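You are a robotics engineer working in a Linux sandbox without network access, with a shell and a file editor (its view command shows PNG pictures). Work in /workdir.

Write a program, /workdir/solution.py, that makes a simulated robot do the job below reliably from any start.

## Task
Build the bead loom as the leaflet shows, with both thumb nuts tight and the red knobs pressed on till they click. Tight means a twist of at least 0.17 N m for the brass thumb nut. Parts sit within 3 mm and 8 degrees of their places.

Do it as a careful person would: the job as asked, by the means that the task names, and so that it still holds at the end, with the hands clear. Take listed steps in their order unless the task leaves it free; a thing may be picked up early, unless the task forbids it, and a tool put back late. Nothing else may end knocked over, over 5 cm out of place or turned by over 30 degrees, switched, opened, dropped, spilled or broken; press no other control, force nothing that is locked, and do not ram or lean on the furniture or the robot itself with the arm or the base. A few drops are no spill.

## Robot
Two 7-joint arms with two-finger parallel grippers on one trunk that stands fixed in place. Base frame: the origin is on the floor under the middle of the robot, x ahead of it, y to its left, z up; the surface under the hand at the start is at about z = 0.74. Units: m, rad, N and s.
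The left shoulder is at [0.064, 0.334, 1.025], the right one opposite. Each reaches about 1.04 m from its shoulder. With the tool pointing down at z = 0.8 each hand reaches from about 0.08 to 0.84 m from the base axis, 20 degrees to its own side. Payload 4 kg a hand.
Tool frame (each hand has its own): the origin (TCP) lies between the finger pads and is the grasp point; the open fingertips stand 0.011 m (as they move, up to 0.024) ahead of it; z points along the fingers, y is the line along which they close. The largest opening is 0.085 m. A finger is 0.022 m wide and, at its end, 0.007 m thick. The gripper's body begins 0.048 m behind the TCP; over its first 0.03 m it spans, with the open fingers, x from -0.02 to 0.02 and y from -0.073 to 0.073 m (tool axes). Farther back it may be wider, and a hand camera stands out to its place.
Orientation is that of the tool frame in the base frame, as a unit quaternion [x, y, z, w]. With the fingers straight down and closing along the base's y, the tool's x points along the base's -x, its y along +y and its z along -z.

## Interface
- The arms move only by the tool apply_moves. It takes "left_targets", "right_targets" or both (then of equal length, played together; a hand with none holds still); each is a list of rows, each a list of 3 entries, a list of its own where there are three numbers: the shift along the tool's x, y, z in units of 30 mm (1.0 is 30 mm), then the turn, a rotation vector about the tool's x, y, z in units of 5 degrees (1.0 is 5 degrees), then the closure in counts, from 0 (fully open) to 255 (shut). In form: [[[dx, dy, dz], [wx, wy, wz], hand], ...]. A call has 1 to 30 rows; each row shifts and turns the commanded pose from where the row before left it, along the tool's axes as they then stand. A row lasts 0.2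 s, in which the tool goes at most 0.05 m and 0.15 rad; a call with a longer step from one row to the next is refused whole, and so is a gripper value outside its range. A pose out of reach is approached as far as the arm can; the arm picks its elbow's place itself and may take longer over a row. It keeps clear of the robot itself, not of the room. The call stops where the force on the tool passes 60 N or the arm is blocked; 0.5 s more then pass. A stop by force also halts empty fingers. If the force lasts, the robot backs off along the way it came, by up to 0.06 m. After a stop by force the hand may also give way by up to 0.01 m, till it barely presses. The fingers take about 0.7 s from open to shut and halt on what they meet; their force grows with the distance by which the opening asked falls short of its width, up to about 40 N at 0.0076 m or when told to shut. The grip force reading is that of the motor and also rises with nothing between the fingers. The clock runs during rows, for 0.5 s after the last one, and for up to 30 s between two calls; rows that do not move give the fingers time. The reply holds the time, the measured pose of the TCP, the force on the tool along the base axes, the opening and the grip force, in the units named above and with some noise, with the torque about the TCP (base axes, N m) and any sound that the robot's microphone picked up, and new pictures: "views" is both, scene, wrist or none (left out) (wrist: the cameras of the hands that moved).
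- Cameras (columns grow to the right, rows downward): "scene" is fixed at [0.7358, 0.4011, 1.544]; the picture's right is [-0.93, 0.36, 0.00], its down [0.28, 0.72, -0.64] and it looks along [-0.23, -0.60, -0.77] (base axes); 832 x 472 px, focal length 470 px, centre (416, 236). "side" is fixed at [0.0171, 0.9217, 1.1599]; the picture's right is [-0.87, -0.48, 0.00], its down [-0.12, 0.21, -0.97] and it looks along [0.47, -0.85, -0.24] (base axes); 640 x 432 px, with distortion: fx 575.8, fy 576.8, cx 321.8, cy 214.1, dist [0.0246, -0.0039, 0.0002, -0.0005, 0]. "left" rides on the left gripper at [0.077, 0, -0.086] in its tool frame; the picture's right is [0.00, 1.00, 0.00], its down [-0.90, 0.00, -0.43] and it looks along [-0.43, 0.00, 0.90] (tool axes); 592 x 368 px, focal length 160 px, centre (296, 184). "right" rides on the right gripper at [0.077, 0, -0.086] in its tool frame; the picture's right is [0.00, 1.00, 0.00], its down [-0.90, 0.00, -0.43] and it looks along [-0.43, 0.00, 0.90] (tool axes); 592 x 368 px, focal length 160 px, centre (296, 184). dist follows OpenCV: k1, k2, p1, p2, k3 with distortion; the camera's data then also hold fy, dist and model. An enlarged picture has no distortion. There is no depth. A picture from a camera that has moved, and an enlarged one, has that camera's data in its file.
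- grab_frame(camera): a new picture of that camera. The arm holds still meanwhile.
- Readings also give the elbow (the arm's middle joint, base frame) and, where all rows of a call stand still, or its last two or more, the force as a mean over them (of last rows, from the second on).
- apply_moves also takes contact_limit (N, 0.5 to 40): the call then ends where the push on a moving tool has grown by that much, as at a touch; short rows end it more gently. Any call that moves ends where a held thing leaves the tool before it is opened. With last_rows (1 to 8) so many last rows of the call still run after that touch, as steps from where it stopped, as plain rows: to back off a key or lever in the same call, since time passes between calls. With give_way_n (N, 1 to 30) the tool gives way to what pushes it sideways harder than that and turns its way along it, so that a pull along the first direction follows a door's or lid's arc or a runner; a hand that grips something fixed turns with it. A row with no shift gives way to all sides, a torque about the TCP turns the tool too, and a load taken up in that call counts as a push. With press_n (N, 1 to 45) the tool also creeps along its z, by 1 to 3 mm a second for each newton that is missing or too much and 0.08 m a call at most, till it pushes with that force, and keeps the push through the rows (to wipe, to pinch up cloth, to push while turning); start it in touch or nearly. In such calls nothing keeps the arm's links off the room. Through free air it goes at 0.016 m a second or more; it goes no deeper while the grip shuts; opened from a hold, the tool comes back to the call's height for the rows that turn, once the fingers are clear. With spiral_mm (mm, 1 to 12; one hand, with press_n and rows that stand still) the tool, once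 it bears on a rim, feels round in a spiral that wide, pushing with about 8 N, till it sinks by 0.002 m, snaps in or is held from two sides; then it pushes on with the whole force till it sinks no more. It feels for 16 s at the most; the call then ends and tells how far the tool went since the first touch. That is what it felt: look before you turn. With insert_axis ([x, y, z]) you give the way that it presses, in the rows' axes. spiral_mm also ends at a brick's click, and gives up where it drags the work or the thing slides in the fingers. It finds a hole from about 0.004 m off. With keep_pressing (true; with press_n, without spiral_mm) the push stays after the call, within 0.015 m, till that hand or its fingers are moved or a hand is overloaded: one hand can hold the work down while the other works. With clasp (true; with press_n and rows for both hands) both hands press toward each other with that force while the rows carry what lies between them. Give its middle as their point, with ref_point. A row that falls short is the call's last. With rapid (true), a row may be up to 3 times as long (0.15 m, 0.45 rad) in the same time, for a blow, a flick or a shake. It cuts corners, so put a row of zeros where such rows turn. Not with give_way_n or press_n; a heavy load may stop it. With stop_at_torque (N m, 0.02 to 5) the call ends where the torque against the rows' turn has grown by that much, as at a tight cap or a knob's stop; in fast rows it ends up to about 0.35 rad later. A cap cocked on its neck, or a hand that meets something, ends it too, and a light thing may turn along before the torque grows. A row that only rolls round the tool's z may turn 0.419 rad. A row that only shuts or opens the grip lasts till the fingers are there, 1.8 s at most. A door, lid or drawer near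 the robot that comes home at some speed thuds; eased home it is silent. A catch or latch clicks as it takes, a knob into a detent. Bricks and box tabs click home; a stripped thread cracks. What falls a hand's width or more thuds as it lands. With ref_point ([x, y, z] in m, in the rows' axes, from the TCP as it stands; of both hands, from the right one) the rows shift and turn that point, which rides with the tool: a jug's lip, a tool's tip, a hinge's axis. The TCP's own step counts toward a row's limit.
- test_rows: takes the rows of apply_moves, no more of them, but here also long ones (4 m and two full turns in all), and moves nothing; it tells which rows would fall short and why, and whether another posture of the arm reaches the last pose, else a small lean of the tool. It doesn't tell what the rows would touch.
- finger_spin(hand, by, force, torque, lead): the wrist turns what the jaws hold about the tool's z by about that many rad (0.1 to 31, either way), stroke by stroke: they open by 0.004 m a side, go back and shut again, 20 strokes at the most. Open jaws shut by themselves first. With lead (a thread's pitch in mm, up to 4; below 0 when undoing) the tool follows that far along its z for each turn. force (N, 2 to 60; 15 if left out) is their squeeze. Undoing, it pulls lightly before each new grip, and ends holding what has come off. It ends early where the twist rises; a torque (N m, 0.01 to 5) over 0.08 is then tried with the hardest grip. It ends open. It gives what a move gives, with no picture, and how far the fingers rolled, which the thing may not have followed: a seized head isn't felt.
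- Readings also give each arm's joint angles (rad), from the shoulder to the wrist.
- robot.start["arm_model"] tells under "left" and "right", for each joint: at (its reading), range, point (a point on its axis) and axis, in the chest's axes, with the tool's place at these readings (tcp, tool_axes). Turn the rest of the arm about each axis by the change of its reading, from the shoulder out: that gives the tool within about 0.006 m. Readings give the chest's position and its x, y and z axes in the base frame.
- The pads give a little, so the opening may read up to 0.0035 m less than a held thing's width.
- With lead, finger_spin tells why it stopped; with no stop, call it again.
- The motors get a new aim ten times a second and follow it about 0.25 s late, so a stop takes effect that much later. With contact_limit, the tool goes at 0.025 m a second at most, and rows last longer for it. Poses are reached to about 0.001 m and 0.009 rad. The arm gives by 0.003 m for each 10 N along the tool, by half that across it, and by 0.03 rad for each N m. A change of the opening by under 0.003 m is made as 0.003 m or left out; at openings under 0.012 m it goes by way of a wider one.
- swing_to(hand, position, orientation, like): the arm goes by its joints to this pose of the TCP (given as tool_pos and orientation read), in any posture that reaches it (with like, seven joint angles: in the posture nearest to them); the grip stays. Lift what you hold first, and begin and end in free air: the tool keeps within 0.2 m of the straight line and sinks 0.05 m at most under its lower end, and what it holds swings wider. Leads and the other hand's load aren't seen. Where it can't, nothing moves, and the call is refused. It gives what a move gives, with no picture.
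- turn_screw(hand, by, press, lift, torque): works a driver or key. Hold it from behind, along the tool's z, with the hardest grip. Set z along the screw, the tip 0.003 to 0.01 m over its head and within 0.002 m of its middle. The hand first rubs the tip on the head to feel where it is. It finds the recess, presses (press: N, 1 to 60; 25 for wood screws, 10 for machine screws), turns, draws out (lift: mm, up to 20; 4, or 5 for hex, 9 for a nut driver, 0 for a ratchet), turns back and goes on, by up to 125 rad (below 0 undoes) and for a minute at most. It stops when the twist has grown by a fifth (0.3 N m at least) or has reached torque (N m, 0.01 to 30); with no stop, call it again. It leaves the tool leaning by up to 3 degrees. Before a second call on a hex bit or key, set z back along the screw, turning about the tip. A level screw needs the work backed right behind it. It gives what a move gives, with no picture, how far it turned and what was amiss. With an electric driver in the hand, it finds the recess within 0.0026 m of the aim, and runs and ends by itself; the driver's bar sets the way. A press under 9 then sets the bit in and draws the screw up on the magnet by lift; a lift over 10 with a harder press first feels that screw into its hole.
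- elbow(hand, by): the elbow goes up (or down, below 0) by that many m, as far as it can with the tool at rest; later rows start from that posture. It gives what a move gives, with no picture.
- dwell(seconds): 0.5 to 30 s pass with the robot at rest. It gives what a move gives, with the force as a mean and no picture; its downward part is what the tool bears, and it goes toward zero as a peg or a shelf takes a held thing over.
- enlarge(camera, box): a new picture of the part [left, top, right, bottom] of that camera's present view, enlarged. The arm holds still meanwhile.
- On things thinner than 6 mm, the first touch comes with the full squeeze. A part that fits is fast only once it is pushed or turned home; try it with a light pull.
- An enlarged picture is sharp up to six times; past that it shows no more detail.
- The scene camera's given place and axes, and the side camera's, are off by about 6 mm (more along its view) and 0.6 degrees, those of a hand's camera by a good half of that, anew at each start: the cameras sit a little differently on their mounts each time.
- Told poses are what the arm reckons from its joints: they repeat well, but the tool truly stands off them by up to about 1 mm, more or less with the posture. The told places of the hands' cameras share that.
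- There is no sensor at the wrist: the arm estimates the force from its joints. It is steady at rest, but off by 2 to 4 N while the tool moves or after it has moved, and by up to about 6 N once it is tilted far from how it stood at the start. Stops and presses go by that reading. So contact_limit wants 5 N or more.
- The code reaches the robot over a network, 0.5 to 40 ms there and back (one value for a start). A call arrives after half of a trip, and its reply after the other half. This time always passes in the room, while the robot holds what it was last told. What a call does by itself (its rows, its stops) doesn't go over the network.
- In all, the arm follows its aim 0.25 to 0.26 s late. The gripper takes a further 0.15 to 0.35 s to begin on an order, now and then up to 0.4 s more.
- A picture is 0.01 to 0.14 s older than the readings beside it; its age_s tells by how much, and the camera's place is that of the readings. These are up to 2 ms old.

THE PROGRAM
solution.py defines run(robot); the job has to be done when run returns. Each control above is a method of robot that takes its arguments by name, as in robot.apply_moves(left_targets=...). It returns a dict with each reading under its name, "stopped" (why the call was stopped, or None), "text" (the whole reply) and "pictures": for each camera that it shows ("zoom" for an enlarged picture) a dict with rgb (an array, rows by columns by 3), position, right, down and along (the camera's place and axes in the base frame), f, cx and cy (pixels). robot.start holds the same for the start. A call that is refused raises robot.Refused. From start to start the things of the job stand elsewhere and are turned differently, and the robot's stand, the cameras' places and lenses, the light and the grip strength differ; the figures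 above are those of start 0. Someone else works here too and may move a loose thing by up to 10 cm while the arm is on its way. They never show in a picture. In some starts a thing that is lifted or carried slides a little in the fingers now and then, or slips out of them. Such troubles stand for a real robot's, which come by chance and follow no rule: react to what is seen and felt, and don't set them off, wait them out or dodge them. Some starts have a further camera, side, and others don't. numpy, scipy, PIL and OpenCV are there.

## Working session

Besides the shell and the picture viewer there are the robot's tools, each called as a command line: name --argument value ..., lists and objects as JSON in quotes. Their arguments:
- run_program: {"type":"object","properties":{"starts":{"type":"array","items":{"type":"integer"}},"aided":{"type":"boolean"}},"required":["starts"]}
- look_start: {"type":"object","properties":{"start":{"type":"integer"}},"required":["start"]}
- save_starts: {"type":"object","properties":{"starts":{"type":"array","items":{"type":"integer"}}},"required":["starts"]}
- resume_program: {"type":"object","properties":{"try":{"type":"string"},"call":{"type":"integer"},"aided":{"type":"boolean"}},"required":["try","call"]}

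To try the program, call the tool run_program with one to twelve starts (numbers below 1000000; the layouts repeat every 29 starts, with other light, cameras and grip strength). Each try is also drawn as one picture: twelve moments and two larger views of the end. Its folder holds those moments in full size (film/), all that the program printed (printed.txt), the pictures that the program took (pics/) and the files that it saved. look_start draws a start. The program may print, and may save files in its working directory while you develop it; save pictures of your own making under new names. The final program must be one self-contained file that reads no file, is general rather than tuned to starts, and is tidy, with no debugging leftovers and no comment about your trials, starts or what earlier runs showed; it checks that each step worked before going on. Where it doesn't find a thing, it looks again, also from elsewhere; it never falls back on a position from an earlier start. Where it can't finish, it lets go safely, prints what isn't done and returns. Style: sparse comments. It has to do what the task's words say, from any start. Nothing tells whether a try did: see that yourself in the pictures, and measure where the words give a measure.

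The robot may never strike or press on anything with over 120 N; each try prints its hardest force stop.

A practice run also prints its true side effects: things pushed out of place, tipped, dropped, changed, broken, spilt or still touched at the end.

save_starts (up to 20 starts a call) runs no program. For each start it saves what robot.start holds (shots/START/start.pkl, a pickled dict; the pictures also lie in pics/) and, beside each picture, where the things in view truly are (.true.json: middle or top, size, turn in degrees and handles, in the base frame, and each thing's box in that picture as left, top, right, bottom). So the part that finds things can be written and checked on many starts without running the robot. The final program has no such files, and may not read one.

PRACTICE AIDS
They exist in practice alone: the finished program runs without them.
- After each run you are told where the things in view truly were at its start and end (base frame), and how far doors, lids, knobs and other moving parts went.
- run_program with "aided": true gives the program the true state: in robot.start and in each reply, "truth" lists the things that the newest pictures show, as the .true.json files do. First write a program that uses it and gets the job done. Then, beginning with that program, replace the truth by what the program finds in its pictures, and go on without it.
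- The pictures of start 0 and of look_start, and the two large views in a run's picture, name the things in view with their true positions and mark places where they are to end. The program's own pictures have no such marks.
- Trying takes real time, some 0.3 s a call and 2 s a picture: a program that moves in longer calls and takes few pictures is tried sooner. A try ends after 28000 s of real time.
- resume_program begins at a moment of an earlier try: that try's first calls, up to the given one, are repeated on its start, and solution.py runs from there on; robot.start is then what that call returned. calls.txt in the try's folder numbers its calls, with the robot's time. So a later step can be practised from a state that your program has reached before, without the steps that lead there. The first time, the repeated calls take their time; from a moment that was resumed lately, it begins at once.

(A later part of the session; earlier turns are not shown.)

```bash
cd /workdir && cat src/i_build.py
```

```text
# ---------------------------------------------------------------- putting together

TWIST = 0.17
PITCH = 1 * MM
TRIES = 9
SHIFTS = (0.0, 0.03, -0.03)


class Builder(Hands):
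    def measure_held(self):
        """Finds how the part sits in the fingers. A slide down and a slide sideways look much alike,
        so the sideways one has to fit better."""
        def trial(steps, spread):
            start = search(thing.body, pose, shots, steps, about=pads)
            found, share, _ = fit(thing.body, start, shots, spread, about=pads)
            return share - min(40 * norm((found - pose)[:2, 3]), 0.15), found

        arm, thing = self.right, self.right.load
        pose, most = arm.pose @ thing.in_hand, min((thing.height - thing.grip) / MM - 2, 30)
        pads = frame(carry(arm.pose, UP * 0.014), attitude(tilt_and_heading(arm.pose)[1]))
        shots = [arm.look([thing.corners(pose), thing.corners(pose) - UP * most * MM / 2], 0.012)]
        trials = [trial(sweep(y=span(1.5, 0.3), z=np.arange(-3, most, 0.3)), (0.02, 1, 1, 3, 0.2, 10)),
                  trial(sweep(span(4, 0.3), span(1.5, 0.3)), (1, 1, 0.2, 3, 1, 10))]
        if max(merit for merit, _ in trials) < 0.56:
            trials.append(trial(sweep(span(8, 0.8), z=span(8, 1), pitch=span(200, 20)), (3, 1, 3, 3, 30, 10)))
        thing.in_hand = inv(arm.pose) @ max(trials, key=lambda t: t[0])[1]

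    def measure_loom(self, x):
        """Finds the loom again, from the stretch of its upper board round x."""
        arm, board = self.right, self.top_side()
        x = np.clip(x, -0.08, 0.08)
        stretches = [(x - 0.055, x + 0.055)] if abs(x) > 0.05 else [(-0.13, -0.03), (0.03, 0.13)]
        shots = [arm.look(carry(board.pose, list(itertools.product(xs, (-0.028, 0.028), (0.012,)))), 0.01)
                 for xs in stretches]
        about, steps = board.pose @ frame((x, 0, 0)), sweep(span(6, 0.75), span(6, 0.75), yaw=span(50, 10))
        if self.held_end:
            about = self.loom.pose @ seat("disc", self.held_end)
            steps = sweep(span(3.75, 0.75), span(3.75, 0.75), yaw=np.arange(-220, 50, 5))
            for shot in shots:
                shot.clear &= shot.past_fingers(self.left, 3 * MM)
        screens = self.screens(board)
        pose = search(board.body, board.pose, shots, steps, screens, about)
        pose, share, _ = fit(board.body, pose, shots, (5, 5, 0.15, 0.2, 0.2, 30), screens, about)
        if share < 0.42:
            raise Lost(board)
        self.note(board, pose)
        return shots

    def sight(self, kind, place):
        """The place in the base frame, from a close look at the hole, bolt or axle that the part has to meet."""
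        arm, mouth, pose = self.right, MOUTHS[kind], self.loom.pose @ frame((*place[:2, 3], 0))
        top = SEATS[kind][1] * MM
        spots = [(end * ROLLER[0] * MM, 0, top - 0.03) for end in ENDS] if kind == "plain" else [(0, 0, top)]
        shots = [arm.look(carry(pose, spot), 0.035) for spot in spots]
        screens = [(arm.load.body, arm.pose @ arm.load.in_hand)]
        seen = search(mouth, pose, shots, sweep(span(2, 0.25), span(2, 0.25)), screens)
        seen, share, _ = fit(mouth, seen, shots, (1, 1, 0.01, 0.01, 0.01, 5), screens, reaches=(4, 2))
        return (seen if share > 0.5 else pose) @ inv(pose) @ self.loom.pose @ place

    def placing(self, place):
        """The held part's seat on the loom, turned so that the hand has the most room there."""
        arm, thing = self.right, self.right.load
        relief, points = self.relief(TABLE + place[2, 3]), hand_points(thing.width + 0.01)
        options = []
        for yaw in (0,) if thing.body.slabs else HEADINGS:
            T = self.loom.pose @ place @ flat(0, 0, 0, yaw) @ inv(thing.in_hand)
            if arm.reaches(T) and arm.reaches(shifted(T, UP * (SEATS[thing.kind][1] * MM + 0.01 - place[2, 3]))):
                options.append((0.02 / (relief.room(carry(T, points)) + 1e-4) + 0.1 * arm.twist(T) ** 2
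                                + 0.2 * norm(turn_of(T[:3, :3] @ arm.pose[:3, :3].T)), yaw))
        if not options:
            raise Trouble(f"the {thing.name}'s place is out of reach")
        return place @ flat(0, 0, 0, min(options)[1])

    def line_up(self, place):
        """Brings the held part's foot just over its place, and gives that place in the base frame."""
        arm, thing = self.right, self.right.load
        mouth = SEATS[thing.kind][1] * MM - place[2, 3]

        def hand(target, above):
            return shifted(target, UP * above) @ inv(thing.in_hand)

        high = OVER_ALL - TABLE - place[2, 3]
        over = hand(self.loom.pose @ place, high)
        asides = [end * 0.115 * over[:3, 1] for end in ENDS] if thing.body.slabs else [
            -(0.05 + 0.17 * min(0, over[2, 0])) * over[:3, 0]]
        self.travel(arm, min((shifted(over, aside * (1, 1, 0)) for aside in asides),
                             key=lambda T: abs(arm.stretch(T) - 0.45)))
        self.measure_held()
        self.measure_loom(place[0, 3])
        if not thing.body.slabs:
            back = -0.08 * max(0, over[2, 0] + 0.06) * unit(over[:3, 0] * (1, 1, 0))
            arm.go(shifted(hand(self.loom.pose @ place, high), back))
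            arm.go(shifted(hand(self.loom.pose @ place, mouth + 0.035), back), 0.02, rest=2)
        target = self.sight(thing.kind, place)
        arm.go(hand(target, mouth + 0.025), 0.02, rest=2)
        self.measure_held()
        tips = [(end * ROLLER[0] * MM, 0, 0) for end in ENDS] if thing.body.slabs else [(0, 0, 0)]
        arm.settle(hand(target, mouth + 0.004), carry(thing.in_hand, tips))
        return target

    def standoff(self, target):
        """How far the held part's underside is above its home, at its highest."""
        thing = self.right.load
        ends = [(end * ROLLER[0] * MM * len(thing.body.slabs), 0, 0) for end in ENDS]
        return carry(inv(target) @ self.right.pose @ thing.in_hand, ends)[:, 2].max()

    def peck(self, snags):
        """Lifts the held pin off the rim and moves it beside the spot where it has sunk deepest."""
        arm = self.right
        best = np.argmin([p[2] + 0.08 * MM * i for i, p in enumerate(snags)])
        aside = (0.6 + 0.3 * (len(snags) - best)) * MM * attitude(2.4 * len(snags))[:, 0]
        arm.follow([frame(p + UP * 0.003, arm.aim[:3, :3]) for p in (arm.at, snags[best] + aside)], 1)

    def slide_home(self, target):
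        """Lowers the held part in short pushes, and feels round wherever it catches. A spiral would drag
        a pin over the bolted side and shake the combs out, so pins peck instead."""
        arm, thing = self.right, self.right.load
        near, snags, pin = SEATS[thing.kind][3] * MM, [], thing.kind in ("comb", "roller")
        for _ in range(24):
            left = self.standoff(target)
            if 0.045 < left < 0.1 and arm.lift(0.01 - left, 0.005, contact_limit=15):
                continue
            arm.lift(-np.clip(left + 0.003, 0.003, 0.008), 1.2 * MM, rest=1)
            if arm.at[2] - arm.aim[2, 3] < 1.8 * MM and self.standoff(target) > -0.008:
                continue
            arm.unload()
            if self.standoff(target) < near or len(snags) == (12 if pin else 3):
                break
            snags.append(arm.at)
            if pin:
                self.peck(snags)
                continue
            arm.follow([], 3, press_n=10, spiral_mm=2 + len(snags), insert_axis=(-arm.aim[2, :3]).tolist())
            if left - self.standoff(target) < 0.002 and len(snags) > 1:
                break
        if not -0.002 < self.standoff(target) < near:
            self.measure_held()
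        return -0.007 < self.standoff(target) < near + MM

    def review(self):
        """Checks that no hole for a comb or roller shows dark and empty."""
        self.hover_across(self.loom.pose, 0.2, 0.077)
        self.right.jaws(OPEN)
        angles = np.linspace(0, 2 * np.pi, 16)
        ring = 0.013 * np.stack([np.cos(angles), np.sin(angles), 0 * angles], 1)
        for kind, (end, shot) in itertools.product(("comb", "roller"), zip(ENDS, self.measure_loom(0))):
            mouth = self.loom.pose @ seat(kind, end) @ frame(UP * 0.011)
            hole, wood = (shot.colours(shot.project(carry(mouth, P)))[:, 0] for P in (0.12 * ring, ring))
            if hole.mean() < 0.45 * np.median(wood):
                self.find(self.seated(kind, end))
                if not self.seated(kind, end):
                    raise Trouble(f"a {kind} has left its hole")
                self.seated(kind, end).done = True

    def put_on(self, kind, end):
        arm = self.right
        if not arm.load:
            if kind == "plain":
                self.review()
            self.fetch(kind)
        thing, place = arm.load, self.placing(seat(kind, end))
        target = self.line_up(place)
        if not self.slide_home(target):
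            arm.lift(SEATS[kind][1] * MM + 0.01 - place[2, 3] - self.standoff(target), 0.003)
            raise Trouble(f"the {thing.name} does not go home")
        thing.seat, thing.pose, thing.twists = place, self.loom.pose @ place, []
        self.let_go(arm)
        return thing

    def free_swing(self, nut):
        """The widest range of headings through which the hand can turn the nut."""
        arm, relief, points = self.right, self.relief(TABLE + nut.seat[2, 3] + 0.027), hand_points(nut.width + 0.01)
        headings = arm.bearing(nut.middle) + span(2.35, 0.094)
        free = [relief.room(carry(grasp_pose(nut, heading), points)) >= 0.01 for heading in headings]
        labels, count = ndimage.label(free)
        widest = max((headings[labels == label + 1] for label in range(count)), key=len, default=())
        if len(widest) < 12:
            raise Trouble("the hand has no room to turn the thumb nut")
        return widest[0], widest[-1]

    def measure_nut(self, nut):
        """Finds the nut on its bolt, and gives its height over the plain side."""
        arm = self.right
        self.measure_loom(nut.seat[0, 3])
        home, shots = self.loom.pose @ nut.seat, [arm.look(nut.corners(), 0.015)]
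        pose = search(nut.body, home, shots, sweep(span(1, 0.25), span(1, 0.25), np.arange(-1, 11, 0.3)))
        nut.pose, share, _ = fit(nut.body, pose, shots, (0.5, 0.5, 1, 0.1, 0.1, 0.1))
        if share < 0.3:
            raise Lost(nut)
        return nut.pose[2, 3] - home[2, 3]

    def grip_nut(self, nut):
        self.right.jaws(0)
        if abs(self.right.width - nut.width) > 0.004:
            raise Lost(nut)

    def run_down(self, nut, angle):
        arm = self.right
        self.grip_nut(nut)
        arm.lift(-0.003, 0.003)
        arm.spin(angle, 0.3)
        arm.unload()
        arm.jaws(nut.width + 0.01)

    def try_twist(self, nut, seated):
        """Turns the nut on a little, and gives the twist with which it resists. The torque reading wanders
        whenever the arm moves, so its zero is taken by opening the fingers."""
        arm = self.right
        self.grip_nut(nut)
        if not seated:
            arm.spin(0.6, 0.05, stop_at_torque=0.17)
        arm.spin(0.09 if seated else 0.06, 0.05)
        loaded = arm.torque[2]
        arm.jaws(nut.width + 0.01)
        return loaded - arm.torque[2]

    def tighten(self, nut):
        """Runs the nut down in long strokes and tightens it in short ones, while the left hand holds the loom."""
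        def seated():
            return max(nut.twists, default=0) > 0.11

        def tight():
            return max(nut.twists, default=0) > TWIST + 0.1 or sum(t > TWIST + 0.055 for t in nut.twists) > 2

        def turned():
            return (first + 0.1 - yaw_of(arm.aim)) % (2 * np.pi) - 0.1

        nut.pose = shifted(self.loom.pose @ nut.seat, UP * 0.007)
        self.hold_loom(nut.middle)
        arm, (last, first) = self.right, self.free_swing(nut)
        grip = grasp_pose(nut, first)
        self.travel(arm, shifted(grip, UP * 0.025))
        arm.jaws(nut.width + 0.01)
        for _ in range(4 + int(75 / (first - last))):
            gap = self.measure_nut(nut)
            if tight() and gap < 1.5 * MM:
                return self.release_loom()
            drift = grasp_pose(nut, first)[:3, 3] - grip[:3, 3]
            grip = shifted(grip, drift if norm(drift[:2]) > 2 * MM else UP * drift[2])
            arm.go(shifted(grip, UP * MM), 0.006, rest=1)
            free = 0 if seated() else 2 * np.pi * (gap - 0.6 * MM) / PITCH
            if free > 1:
                self.run_down(nut, min(free, first - last))
            while free <= 1 and not tight() and turned() < (0.5 if seated() else min(first - last - 0.6, 2.5)):
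                nut.twists.append(self.try_twist(nut, seated()))
            arm.lift(0.025, 0.01)
            arm.spin(-turned(), 0.41, rest=2)
        nut.twists.clear()
        raise Trouble("the thumb nut does not get tight")

    def press_on(self, knob):
        """Presses the knob with the shut fingers till it clicks."""
        arm, clicks = self.right, self.right.clicks
        home = self.fingertips_on(carry(self.loom.pose @ knob.seat, UP * knob.height))
        self.travel(arm, shifted(home, UP * 0.04))
        arm.jaws(0)
        arm.go(shifted(home, UP * 0.007), 0.01, rest=1)
        arm.press(53, 0.012, until=lambda: arm.clicks > clicks)
        arm.go(shifted(home, UP * 0.04), 0.006)
        if arm.clicks == clicks:
            self.measure_loom(knob.seat[0, 3])
            raise Lost(knob)

    def step(self, kind, end):
        clicks = self.right.clicks
        thing = self.seated(kind, end) or self.put_on(kind, end)
        if kind == "nut":
            self.tighten(thing)
        if kind == "knob" and self.right.clicks == clicks:
            self.press_on(thing)
        thing.done = True

    def take_in(self, trouble):
        """Marks what went astray."""
        arm = self.busy
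        if isinstance(trouble, Slipped):
            thing = arm.load
            thing.lost, thing.pose = True, arm.pose @ thing.in_hand
            arm.load = thing.in_hand = None
        if isinstance(trouble, Lost):
            trouble.thing.lost = (trouble.thing.rack or trouble.thing).lost = True

    def get_clear(self, keep):
        """Frees and raises the hand at work. It puts back what it holds, unless that is the kind to keep."""
        arm = self.busy
        if not arm.load and arm.closure == 255 and arm.width > 0.005:
            arm.unload()
            arm.jaws(arm.width + 0.01)
        arm.lift(np.clip(OVER_ALL + 0.02 - arm.at[2], 0, 0.1), 0.01)
        if arm.cramped:
            self.park(arm)
        if self.held_end:
            self.release_loom()
        if arm.load and (arm.load.kind != keep or arm is self.left):
            self.set_down(arm, arm.load.pose)

    def prepare(self):
        self.park(self.right)
        for shift in SHIFTS:
            try:
                return self.take_stock(shift)
            except Trouble as error:
                trouble = error
        raise trouble

    def undone(self):
        return [step for step in STEPS if not (self.seated(*step) and self.seated(*step).done)]

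    def assemble(self):
        failures, trouble = collections.Counter(), None
        while self.undone():
            step = self.undone()[0]
            if failures[step] == TRIES:
                raise Trouble(str(trouble))
            try:
                if trouble:
                    regrip = failures[step] % 3 == 2 and step[0] not in RACK_PLACES
                    self.get_clear(None if regrip else step[0])
                self.find_lost(step[0], SHIFTS[failures[step] // 2 % len(SHIFTS)])
                self.step(*step)
                trouble = None
            except (Trouble, self.robot.Refused) as error:
                trouble = error
                failures[step] += 1
                self.take_in(trouble)

    def finish(self):
        self.get_clear(None)
        self.park(self.busy)


def run(robot):
    builder = Builder(robot)
    try:
        builder.prepare()
        builder.assemble()
    except (Trouble, robot.Refused) as trouble:
        print(f"Stopped: {trouble}. Not done:", ", ".join(NAMES.get(kind, kind) for kind, _ in builder.undone()))
    try:
        builder.finish()
    except (Trouble, robot.Refused) as trouble:
        print(f"The hand is not parked: {trouble}.")
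```

```bash
cd /workdir && cat src/g_bench.py
```

```text
# ---------------------------------------------------------------- what is where

HEADINGS = np.radians(np.arange(0, 360, 5))
OVER_ALL = TABLE + 0.155


class Lost(Trouble):
    """A thing has to be looked for again."""

    def __init__(self, thing, why="is not where it was"):
        super().__init__(f"the {thing.name} {why}")
        self.thing = thing


class Bench:
    def __init__(self, robot):
        self.robot = robot
        self.left, self.right = Arm(robot, "left"), Arm(robot, "right")
        self.things, self.loom, self.busy = [], Thing("bolted", frame()), self.left
        self.scenery, self.clutter, self.bare = np.zeros(GRID, np.float32), np.zeros(GRID, bool), np.zeros(GRID, bool)
        self.held_end = 0

    @property
    def level(self):
        """The table's height as the right arm reckons it."""
        return self.loom.pose[2, 3]

    def loose(self, kind):
        return [t for t in self.things if t.kind == kind and t.seat is None]

    def seated(self, kind, end):
        return next((t for t in self.things
                     if t.kind == kind and t.seat is not None and np.sign(t.seat[0, 3]) == end), None)

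    def top_side(self):
        return self.seated("plain", 0) or self.loom

    def in_place(self, but=None):
        """The things that are known to rest where they were last seen."""
        loom_lost = self.top_side().lost
        return [t for t in self.things if t is not but and t.in_hand is None
                and not (t.lost or (t.rack and t.rack.lost) or (loom_lost and t.seat is not None))]

    def riders(self, thing):
        """All that moves with the thing, itself included."""
        on_loom = [t for t in self.things if t is self.loom or t.seat is not None]
        return on_loom if thing in on_loom else [t for t in self.things if thing in (t, t.rack)]

    def note(self, thing, pose):
        if self.loom in self.riders(thing):
            pose = flat(*pose[:2, 3], thing.pose[2, 3], yaw_of(pose))
        move = pose @ inv(thing.pose)
        for rider in self.riders(thing):
            rider.pose = move @ rider.pose

    def heights(self, but=None, trim=0):
        heights = ndimage.grey_erosion(self.scenery, 2 * trim + 1)
        for thing in self.in_place(but):
            thing.stamp(heights)
        if self.held_end:
            hand = carry(self.left.pose, hand_points(self.left.width))
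            np.maximum.at(heights, cell(hand), hand[:, 2] - TABLE)
        return heights

    def relief(self, floor, but=None, trim=0):
        """Of all that rises over that level."""
        heights = self.heights(but, trim)
        return Relief(heights * (heights > floor - TABLE + 0.003))

    def screens(self, thing, pose=None):
        """What may stand between the right camera and the thing, were it at that pose."""
        load, move = self.right.load, np.eye(4) if pose is None else pose @ inv(thing.pose)
        poses = {t: t.pose for t in self.in_place() + [self.loom]} | {t: move @ t.pose for t in self.riders(thing)}
        if load:
            poses[load] = self.right.pose @ load.in_hand
        return [(t.body, at) for t, at in poses.items() if t is not thing] + [(BOLTS, poses[self.loom])]

    def travel(self, arm, goal):
        """Moves to a pose over the work, high enough to pass over everything."""
        if self.busy is not arm and not self.held_end:
            self.park(self.busy)
        self.busy = arm
        arm.raise_elbow()
        points = hand_points(arm.width)
        if arm.load:
            points = np.concatenate([points, filled(arm.load.corners(arm.load.in_hand), 0.012)])
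        relief, start = Relief(self.heights()), arm.aim
        floor = OVER_ALL - 0.01 if norm((goal - start)[:2, 3]) > 0.05 else TABLE + 0.015
        for height in min(start[2, 3], goal[2, 3]) + np.arange(0, 0.4, 0.015):
            a, b = (shifted(T, UP * max(0, height - T[2, 3])) for T in (start, goal))
            stages = (carry(T, points) for T in arm.line(a, b, 0.02))
            if height > TABLE + 0.3 or all(P[:, 2].min() > floor and relief.room(P) >= 0.015 for P in stages):
                break
        if not arm.follow(arm.line(start, a) + arm.line(a, b) + arm.line(b, goal), rest=2):
            raise Trouble(f"the arm was stopped on its way: {arm.stopped}")
        arm.recall()

    def park(self, arm):
        p = np.array([0.41, 1.65 * arm.shoulder[1], TABLE + 0.34])
        arm.lift(max(0, TABLE + 0.33 - arm.at[2]), 0.04)
        if arm.cramped:
            arm.unwind()
        arm.go(frame(p, attitude(arm.bearing(p))), rest=1)
        if abs(arm.joints[0] - arm.roll_sign * arm.bearing(p)) > 1.5:
            arm.unwind()

    def scan(self, shift=0.0):
        """Wide pictures of the whole table."""
        arm, shots = self.right, []
        for i, y in enumerate(np.linspace(-0.72, 0.09, 14) + shift):
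            side = y - arm.shoulder[1]
            x = (0.47, 0.57)[i % 2] - 0.25 * max(0, abs(side) - 0.25) + shift
            view = frame((x, y, TABLE + (0.36 if arm.load else 0.29)), attitude(np.pi / 2 + 0.6 * min(0, side)))
            if not shots:
                self.travel(arm, shifted(arm.aim, UP * max(0, view[2, 3] - arm.at[2])))
            arm.go(view, rest=1)
            shots.append(arm.glance().past_load())
        return Survey(shots, self.clutter)

    def look_around(self, spot, reach):
        """Enlarged pictures of what lies within reach of a spot, from four sides."""
        arm, shots = self.right, []
        heading, away = arm.bearing(spot), norm((spot - arm.shoulder)[:2])
        over = frame((*spot[:2], TABLE + (0.36 if arm.load else 0.29)), attitude(heading))
        over = over @ frame((np.clip(away - 0.05, 0.37, arm.reach - 0.04) - away, 0, 0))
        if not arm.load:
            arm.closure = 0
        for x, y in ((-0.11, -0.12), (0.04, -0.07), (0.04, 0.07), (-0.11, 0.12)):
            self.travel(arm, over @ frame((x, y, 0)))
            shots.append(arm.look(spot, reach).past_load())
        return Survey(shots, self.clutter, arm.white)

    def hover_across(self, pose, height, back):
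        views = [frame((*pose[:2, 3], TABLE + height), attitude(yaw_of(pose) + end * np.pi / 2)) @ frame((-back, 0, 0))
                 for end in ENDS]
        self.travel(self.right, min(views, key=self.right.twist))

    def read_side(self, pose):
        """Looks at a loom side closely and tells which one it is and how it lies."""
        arm = self.right
        self.hover_across(pose, 0.24, 0.04)
        shots = [arm.look(Thing("plain", pose).corners(), 0.02)]
        blank = Body(slabs=SLAB)
        pose = search(blank, pose, shots, sweep(span(12, 1.5), span(12, 1.5), span(12, 6), yaw=span(45, 15)))
        pose, share, _ = fit(blank, pose, shots, (5, 5, 8, 1, 1, 30))

        def darkness(at, holes):
            spots = carry(at, np.array([(x, y, z) for x, y, _, z, _ in holes]) * MM)
            return ramp(shots[0].colours(shots[0].project(spots))[:, 0] / arm.white[0], 0.7, 0.5)

        pose = max((pose, pose @ flat(0, 0, 0, np.pi)), key=lambda at: darkness(at, PIN_HOLES).sum())
        if share < 0.5 or darkness(pose, PIN_HOLES).sum() < 1.5:
            return None
        drilled = fit(Body(holes=BOLT_HOLES), pose, shots, (0.5,) * 6, reaches=(3, 2))[1] > 0.75
        plain = drilled and darkness(pose, BOLT_HOLES).min() > 0.3
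        return Thing("plain" if plain else "bolted", flat(*pose[:2, 3], TABLE, yaw_of(pose)))

    def calibrate(self, side):
        arm, traces = self.right, []
        middle, screens = side.pose[:3, 3], [(BOLTS, side.pose)]
        for swing, lean, x, y, z in ((1.6, 0, 0.04, 0.04, 0.21), (0.8, 0.35, -0.06, 0, 0.2), (0, 0, 0, -0.06, 0.19),
                                     (-0.8, -0.2, -0.02, 0.03, 0.22), (-1.6, 0, -0.05, 0, 0.19)):
            heading = arm.bearing(middle) + swing
            back = (0.03 + 0.2 * lean) * attitude(heading)[:, 0]
            self.travel(arm, frame(middle + (x, y, z) - back, attitude(heading, lean)))
            shots = [arm.look(carry(side.pose, [(end * x, y, 0.012) for x in (0.04, 0.13) for y in (-0.028, 0.028)]))
                     for end in ENDS]
            pose = search(side.body, side.pose, shots,
                          sweep(span(15, 1.5), span(15, 1.5), span(15, 3), yaw=span(20, 20)), screens)
            pose = search(side.body, pose, shots,
                          sweep(span(1.5, 0.5), span(1.5, 0.5), span(3, 1), yaw=span(14, 7)), screens)
            pose, share, found = fit(side.body, pose, shots, (2, 2, 2, 2, 2, 10), screens, reaches=(8, 4, 2))
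            if share < 0.5:
                raise Lost(side)
            traces += [trace.weeded(pose) for trace in found]
        side.pose, error = fit_mount(arm, side.pose, traces)
        if error > 2.5:
            arm.mount = np.eye(4)
            raise Trouble("the views of the bolted side disagree")
        side.pose, _ = fit_mount(arm, side.pose, traces, arm.trace_pads())
        arm.calibrated = True

    def take_stock(self, shift):
        arm, survey = self.right, self.scan(shift)
        arm.white = np.median(survey.whites, 0)
        self.things, self.scenery, sides = [], survey.heights(), {}
        for _, pose in survey.bars("pine", 0.26, 0.056, 0.012)[:4]:
            side = self.read_side(pose) if len(sides) < 2 else None
            if side:
                sides.setdefault(side.kind, side)
        self.things += sides.values()
        if "bolted" in sides:
            self.loom = sides["bolted"]
            self.calibrate(self.loom)
        for pose in self.racks(survey)[:2]:
            rack = Thing("rack", pose)
            self.things += [rack] + [Thing(kind, pose @ frame(p), rack) for kind, p in RACK_PLACES.items()]
        for kind, count in (("bolted", 1), ("plain", 1), ("rack", 2)):
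            if len(self.loose(kind)) < count:
                raise Trouble(f"a {NAMES.get(kind, kind)} was not found")
        for kind, colour in COLOURS.items():
            found = [(score, *survey.refine(Thing(kind, pose)))
                     for score, pose in survey.rounds(colour, SIZES[kind][0] / 2, SIZES[kind][1])]
            for score, merit, pose in sorted(found + 2 * [(0, 0, self.loom.pose)], key=lambda f: -f[0] * f[1])[:2]:
                self.things.append(Thing(kind, flat(*pose[:2, 3], TABLE)))
                self.things[-1].lost = score * merit < 0.3
        for thing in set(self.things) - {self.loom}:
            thing.pose = shifted(thing.pose, UP * (self.level - TABLE))
        self.set_scenery(survey.heights())
        self.set_clutter(survey)

    def set_clutter(self, survey):
        """Marks what is neither the kit nor bare table, and the bare table round the kit."""
        survey.mark_strays(self.in_place())
        clutter = survey.mosaic("stray", 0.01) > 0.3
        for thing in self.in_place():
            clutter[thing.footprint() < 0.015] = False
        self.clutter = ndimage.binary_dilation(ndimage.binary_opening(clutter), iterations=3)
        corners = np.concatenate([t.corners()[:, :2] for t in self.in_place()])
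        among = ((GRID_XY > corners.min(0)) & (GRID_XY < corners.max(0))).all(-1)
        self.bare = among & (ndimage.distance_transform_edt(~self.clutter) * CELL > 0.04)

    def set_scenery(self, heights):
        """Keeps the heights of all that is not part of the kit. Leaflets go on rising behind their mapped part."""
        heights = ndimage.grey_closing(heights, 9)
        for thing in self.in_place():
            heights[thing.footprint() < 0.025] = 0
        self.scenery = np.where(heights < 0.025, ndimage.grey_opening(heights, 4), heights)
        tall = cv2.dilate((self.scenery > 0.17).astype(np.uint8), np.ones((30, 1), np.uint8), anchor=(0, 29))
        self.scenery[tall > 0] = 0.27

    @staticmethod
    def racks(survey):
        oak = survey.mosaic("oak", 0.07)
        return [max((pose, pose @ flat(0, 0, 0, np.pi)), key=lambda at: oak[cell(carry(at, RACK_PLACES["spacer"]))])
                for _, pose in survey.bars("oak", 0.17, 0.046, 0.02)]

    def inspect(self, thing, reach, least=0.45):
        """Measures a loose thing from where the right hand is."""
        shots, screens = [self.right.look(thing.corners(), reach * MM + 0.005)], self.screens(thing)
        yaws = span(4 * reach, 10) if thing.body.slabs or thing.lying else (0,)
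        steps, about = sweep(span(reach, 0.7), span(reach, 0.7), yaw=yaws), thing.level_frame()
        pose = search(thing.body, thing.pose, shots, steps, screens, about)
        pose, share, traces = fit(thing.body, pose, shots, ON_TABLE, screens, about)
        if share < least or (thing.length > 0.05 and firmness(pose, traces) < 0.22):
            raise Lost(thing)
        self.note(thing, pose)


# ---------------------------------------------------------------- finding what has strayed

class Seeker(Bench):
    def supports(self, point):
        """The point let down onto the table or board under it; onto both near a board's edge."""
        tops = [(t.corners()[:, 2].max(), t.footprint(point[:2])) for t in self.in_place() if t.body.slabs]
        tops = [(z, out) for z, out in tops if out < 0.006 and z < point[2] + 0.025] + [(self.level, -1)]
        lowest = max(z for z, out in tops if out < -0.006)
        return [np.append(point[:2], z) for z, _ in tops if z >= lowest]

    def guesses(self, survey, thing):
        """For each place where the thing may be, the ways in which it may rest there."""
        kind, groups = thing.kind, []
        if thing.body.slabs:
            free = thing in self.loose("plain")
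            for lift in (0, 0.092, 0.126) if free else (thing.pose[2, 3] - TABLE,):
                for _, pose in survey.bars("oak" if kind == "rack" else "pine", thing.length, thing.width,
                                           lift + thing.height, 0.25)[:3]:
                    ways = [Thing(kind, pose @ flat(0, 0, lift, yaw)) for yaw in (0, np.pi)]
                    groups.append(ways if free else [max(ways, key=lambda way: way.pose[:, 0] @ thing.pose[:, 0])])
        elif kind in COLOURS:
            ways = [np.eye(3), turn((np.pi, 0, 0))] + [on_side(heading) for heading in np.arange(0, np.pi, 0.26)]
            for floor in (0, 0.104):
                groups += [[resting(kind, p, R) for R in ways]
                           for _, pose in survey.rounds(COLOURS[kind], thing.width / 2, thing.height, floor, 0.4)
                           for p in self.supports(pose[:3, 3]) if p[2] > TABLE + floor - 0.01]
        else:
            survey.mark_strays(self.in_place(thing))
            groups += [[resting(kind, p, on_side(yaw_of(pose) + yaw)) for p in self.supports(pose[:3, 3])
                        for yaw in (0, np.pi)[:1 if kind in REVERSIBLE else 2]]
                       for _, pose in survey.bars("stray", 0.08, thing.width, 0.014, 0.15)[:5]]
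            groups += [[Thing(kind, rack.pose @ frame(RACK_PLACES[kind]))] for rack in self.loose("rack")]
            if kind == "spacer":
                groups += [[Thing(kind, frame(p)) for p in self.supports(pose[:3, 3])]
                           for _, pose in survey.rounds("oak", thing.width / 2, thing.height, bare=0)[:3]]
        if not thing.body.slabs:
            groups += [[Thing(kind, self.loom.pose @ seat(kind, end) @ frame(UP * lift * MM))
                        for lift in range(0, SEATS[kind][3], 2)] for end in ENDS]
        alike = [t.middle for t in self.in_place(thing) if t.width == thing.width]
        tall = cv2.dilate(self.scenery, np.ones((5, 5), np.uint8)) > 0.03
        return [group for group in groups if not tall[cell(group[0].middle)]
                and all(norm(middle - group[0].middle) > 0.6 * thing.width for middle in alike)]

    def best_way(self, survey, thing, ways):
        """(merit, way) of the way of resting that suits the pictures best."""
        def best(starts, askew):
            return max((survey.refine(way, self.screens(thing, way.pose), askew) for way in starts), key=lambda f: f[0])

        merit, pose = best(ways, False)
        if merit < 0.62 and len(self.riders(thing)) == 1:
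            better, askew = best([Thing(thing.kind, pose)] if thing.kind in COLOURS else ways, True)
            if better > merit + 0.15:
                merit, pose = better - 0.08, askew
        return merit, Thing(thing.kind, pose)

    def right_way_round(self, survey, found, screens):
        """Tells a knob's ends apart by its bore. Of equal ends, the one away from the robot is taken as the foot."""
        footward = found.middle - self.right.shoulder if found.lying else -UP
        if found.kind in REVERSIBLE and found.pose[:3, 2] @ footward > 0:
            return found.reversed()
        if found.kind != "knob":
            return found
        ways = [found, Thing("knob", survey.refine(found.reversed(), screens)[1])]

        def facing(view):
            way, shot = view
            foot = way.pose[:3, 3]
            hidden = any(body.hides(carry(inv(at), shot.eye), carry(inv(at), [foot]))[0] for body, at in screens)
            return unit(foot - shot.eye) @ way.pose[:3, 2] - (hidden or not shot.shows(shot.project(foot)))

        way, shot = max(itertools.product(ways, survey.shots), key=facing)
        red = shot.colours(shot.project(carry(way.pose, sweep((-6, 0, 6), (-6, 0, 6))[:, :3])))[:, 0]
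        return way if red[4] < 0.65 * np.median(red) else ways[way is ways[0]]

    def leads(self, survey, thing):
        """The most promising guesses, each with its best way first. Far ones count less."""
        leads = []
        for ways in self.guesses(survey, thing):
            merit, way = self.best_way(survey, thing, ways)
            if merit > 0.14:
                leads.append((merit / (0.3 + max(0.1, norm((way.middle - thing.middle)[:2]))), [way] + ways))
        return [ways for _, ways in sorted(leads, key=lambda lead: -lead[0])[:3]]

    def identify(self, survey, thing):
        for ways in self.leads(survey, thing):
            close = self.look_around(ways[0].middle, max(0.11, thing.length / 2 + 0.02))
            merit, found = self.best_way(close, thing, ways)
            if merit > (0.45 if thing.kind in COLOURS else 0.39):
                self.note(thing, self.right_way_round(close, found, self.screens(thing)).pose)
                return True
        return False

    def find(self, thing, shift=0.0):
        """Looks for a thing round its last place, then all over the table."""
        thing.lost = True
        if not thing.body.slabs:
            thing.seat, thing.rack, thing.done = None, None, False
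        spot = np.append(thing.middle[:2] + shift, TABLE)
        if not (self.identify(self.look_around(spot, 0.17), thing) or self.identify(self.scan(shift), thing)):
            raise Trouble(f"the {thing.name} was not found")
        thing.lost = False
        self.scenery[thing.footprint() < 0.008] = 0
        if thing.kind in RACK_PLACES and thing.upright:
            thing.rack = next((rack for rack in self.loose("rack") if rack.footprint(thing.pose[:2, 3]) < 0), None)
        for kind, end in STEPS:
            off = inv(self.loom.pose @ seat(kind, end)) @ thing.pose
            square = tilt_of(off) < 0.1 and (end or abs(yaw_of(off)) < 0.02)
            if kind == thing.kind and square and norm(off[:2, 3]) < 2.5 * MM and off[2, 3] < (SEATS[kind][3] + 1) * MM:
                thing.seat = seat(kind, end)

    def find_lost(self, kind, shift):
        """Boards first, since they carry the rest; then the parts of this kind."""
        for thing in sorted(self.things, key=lambda t: not t.body.slabs):
            if thing.lost and (thing.body.slabs or thing.kind == kind):
                self.find(thing, shift)
```

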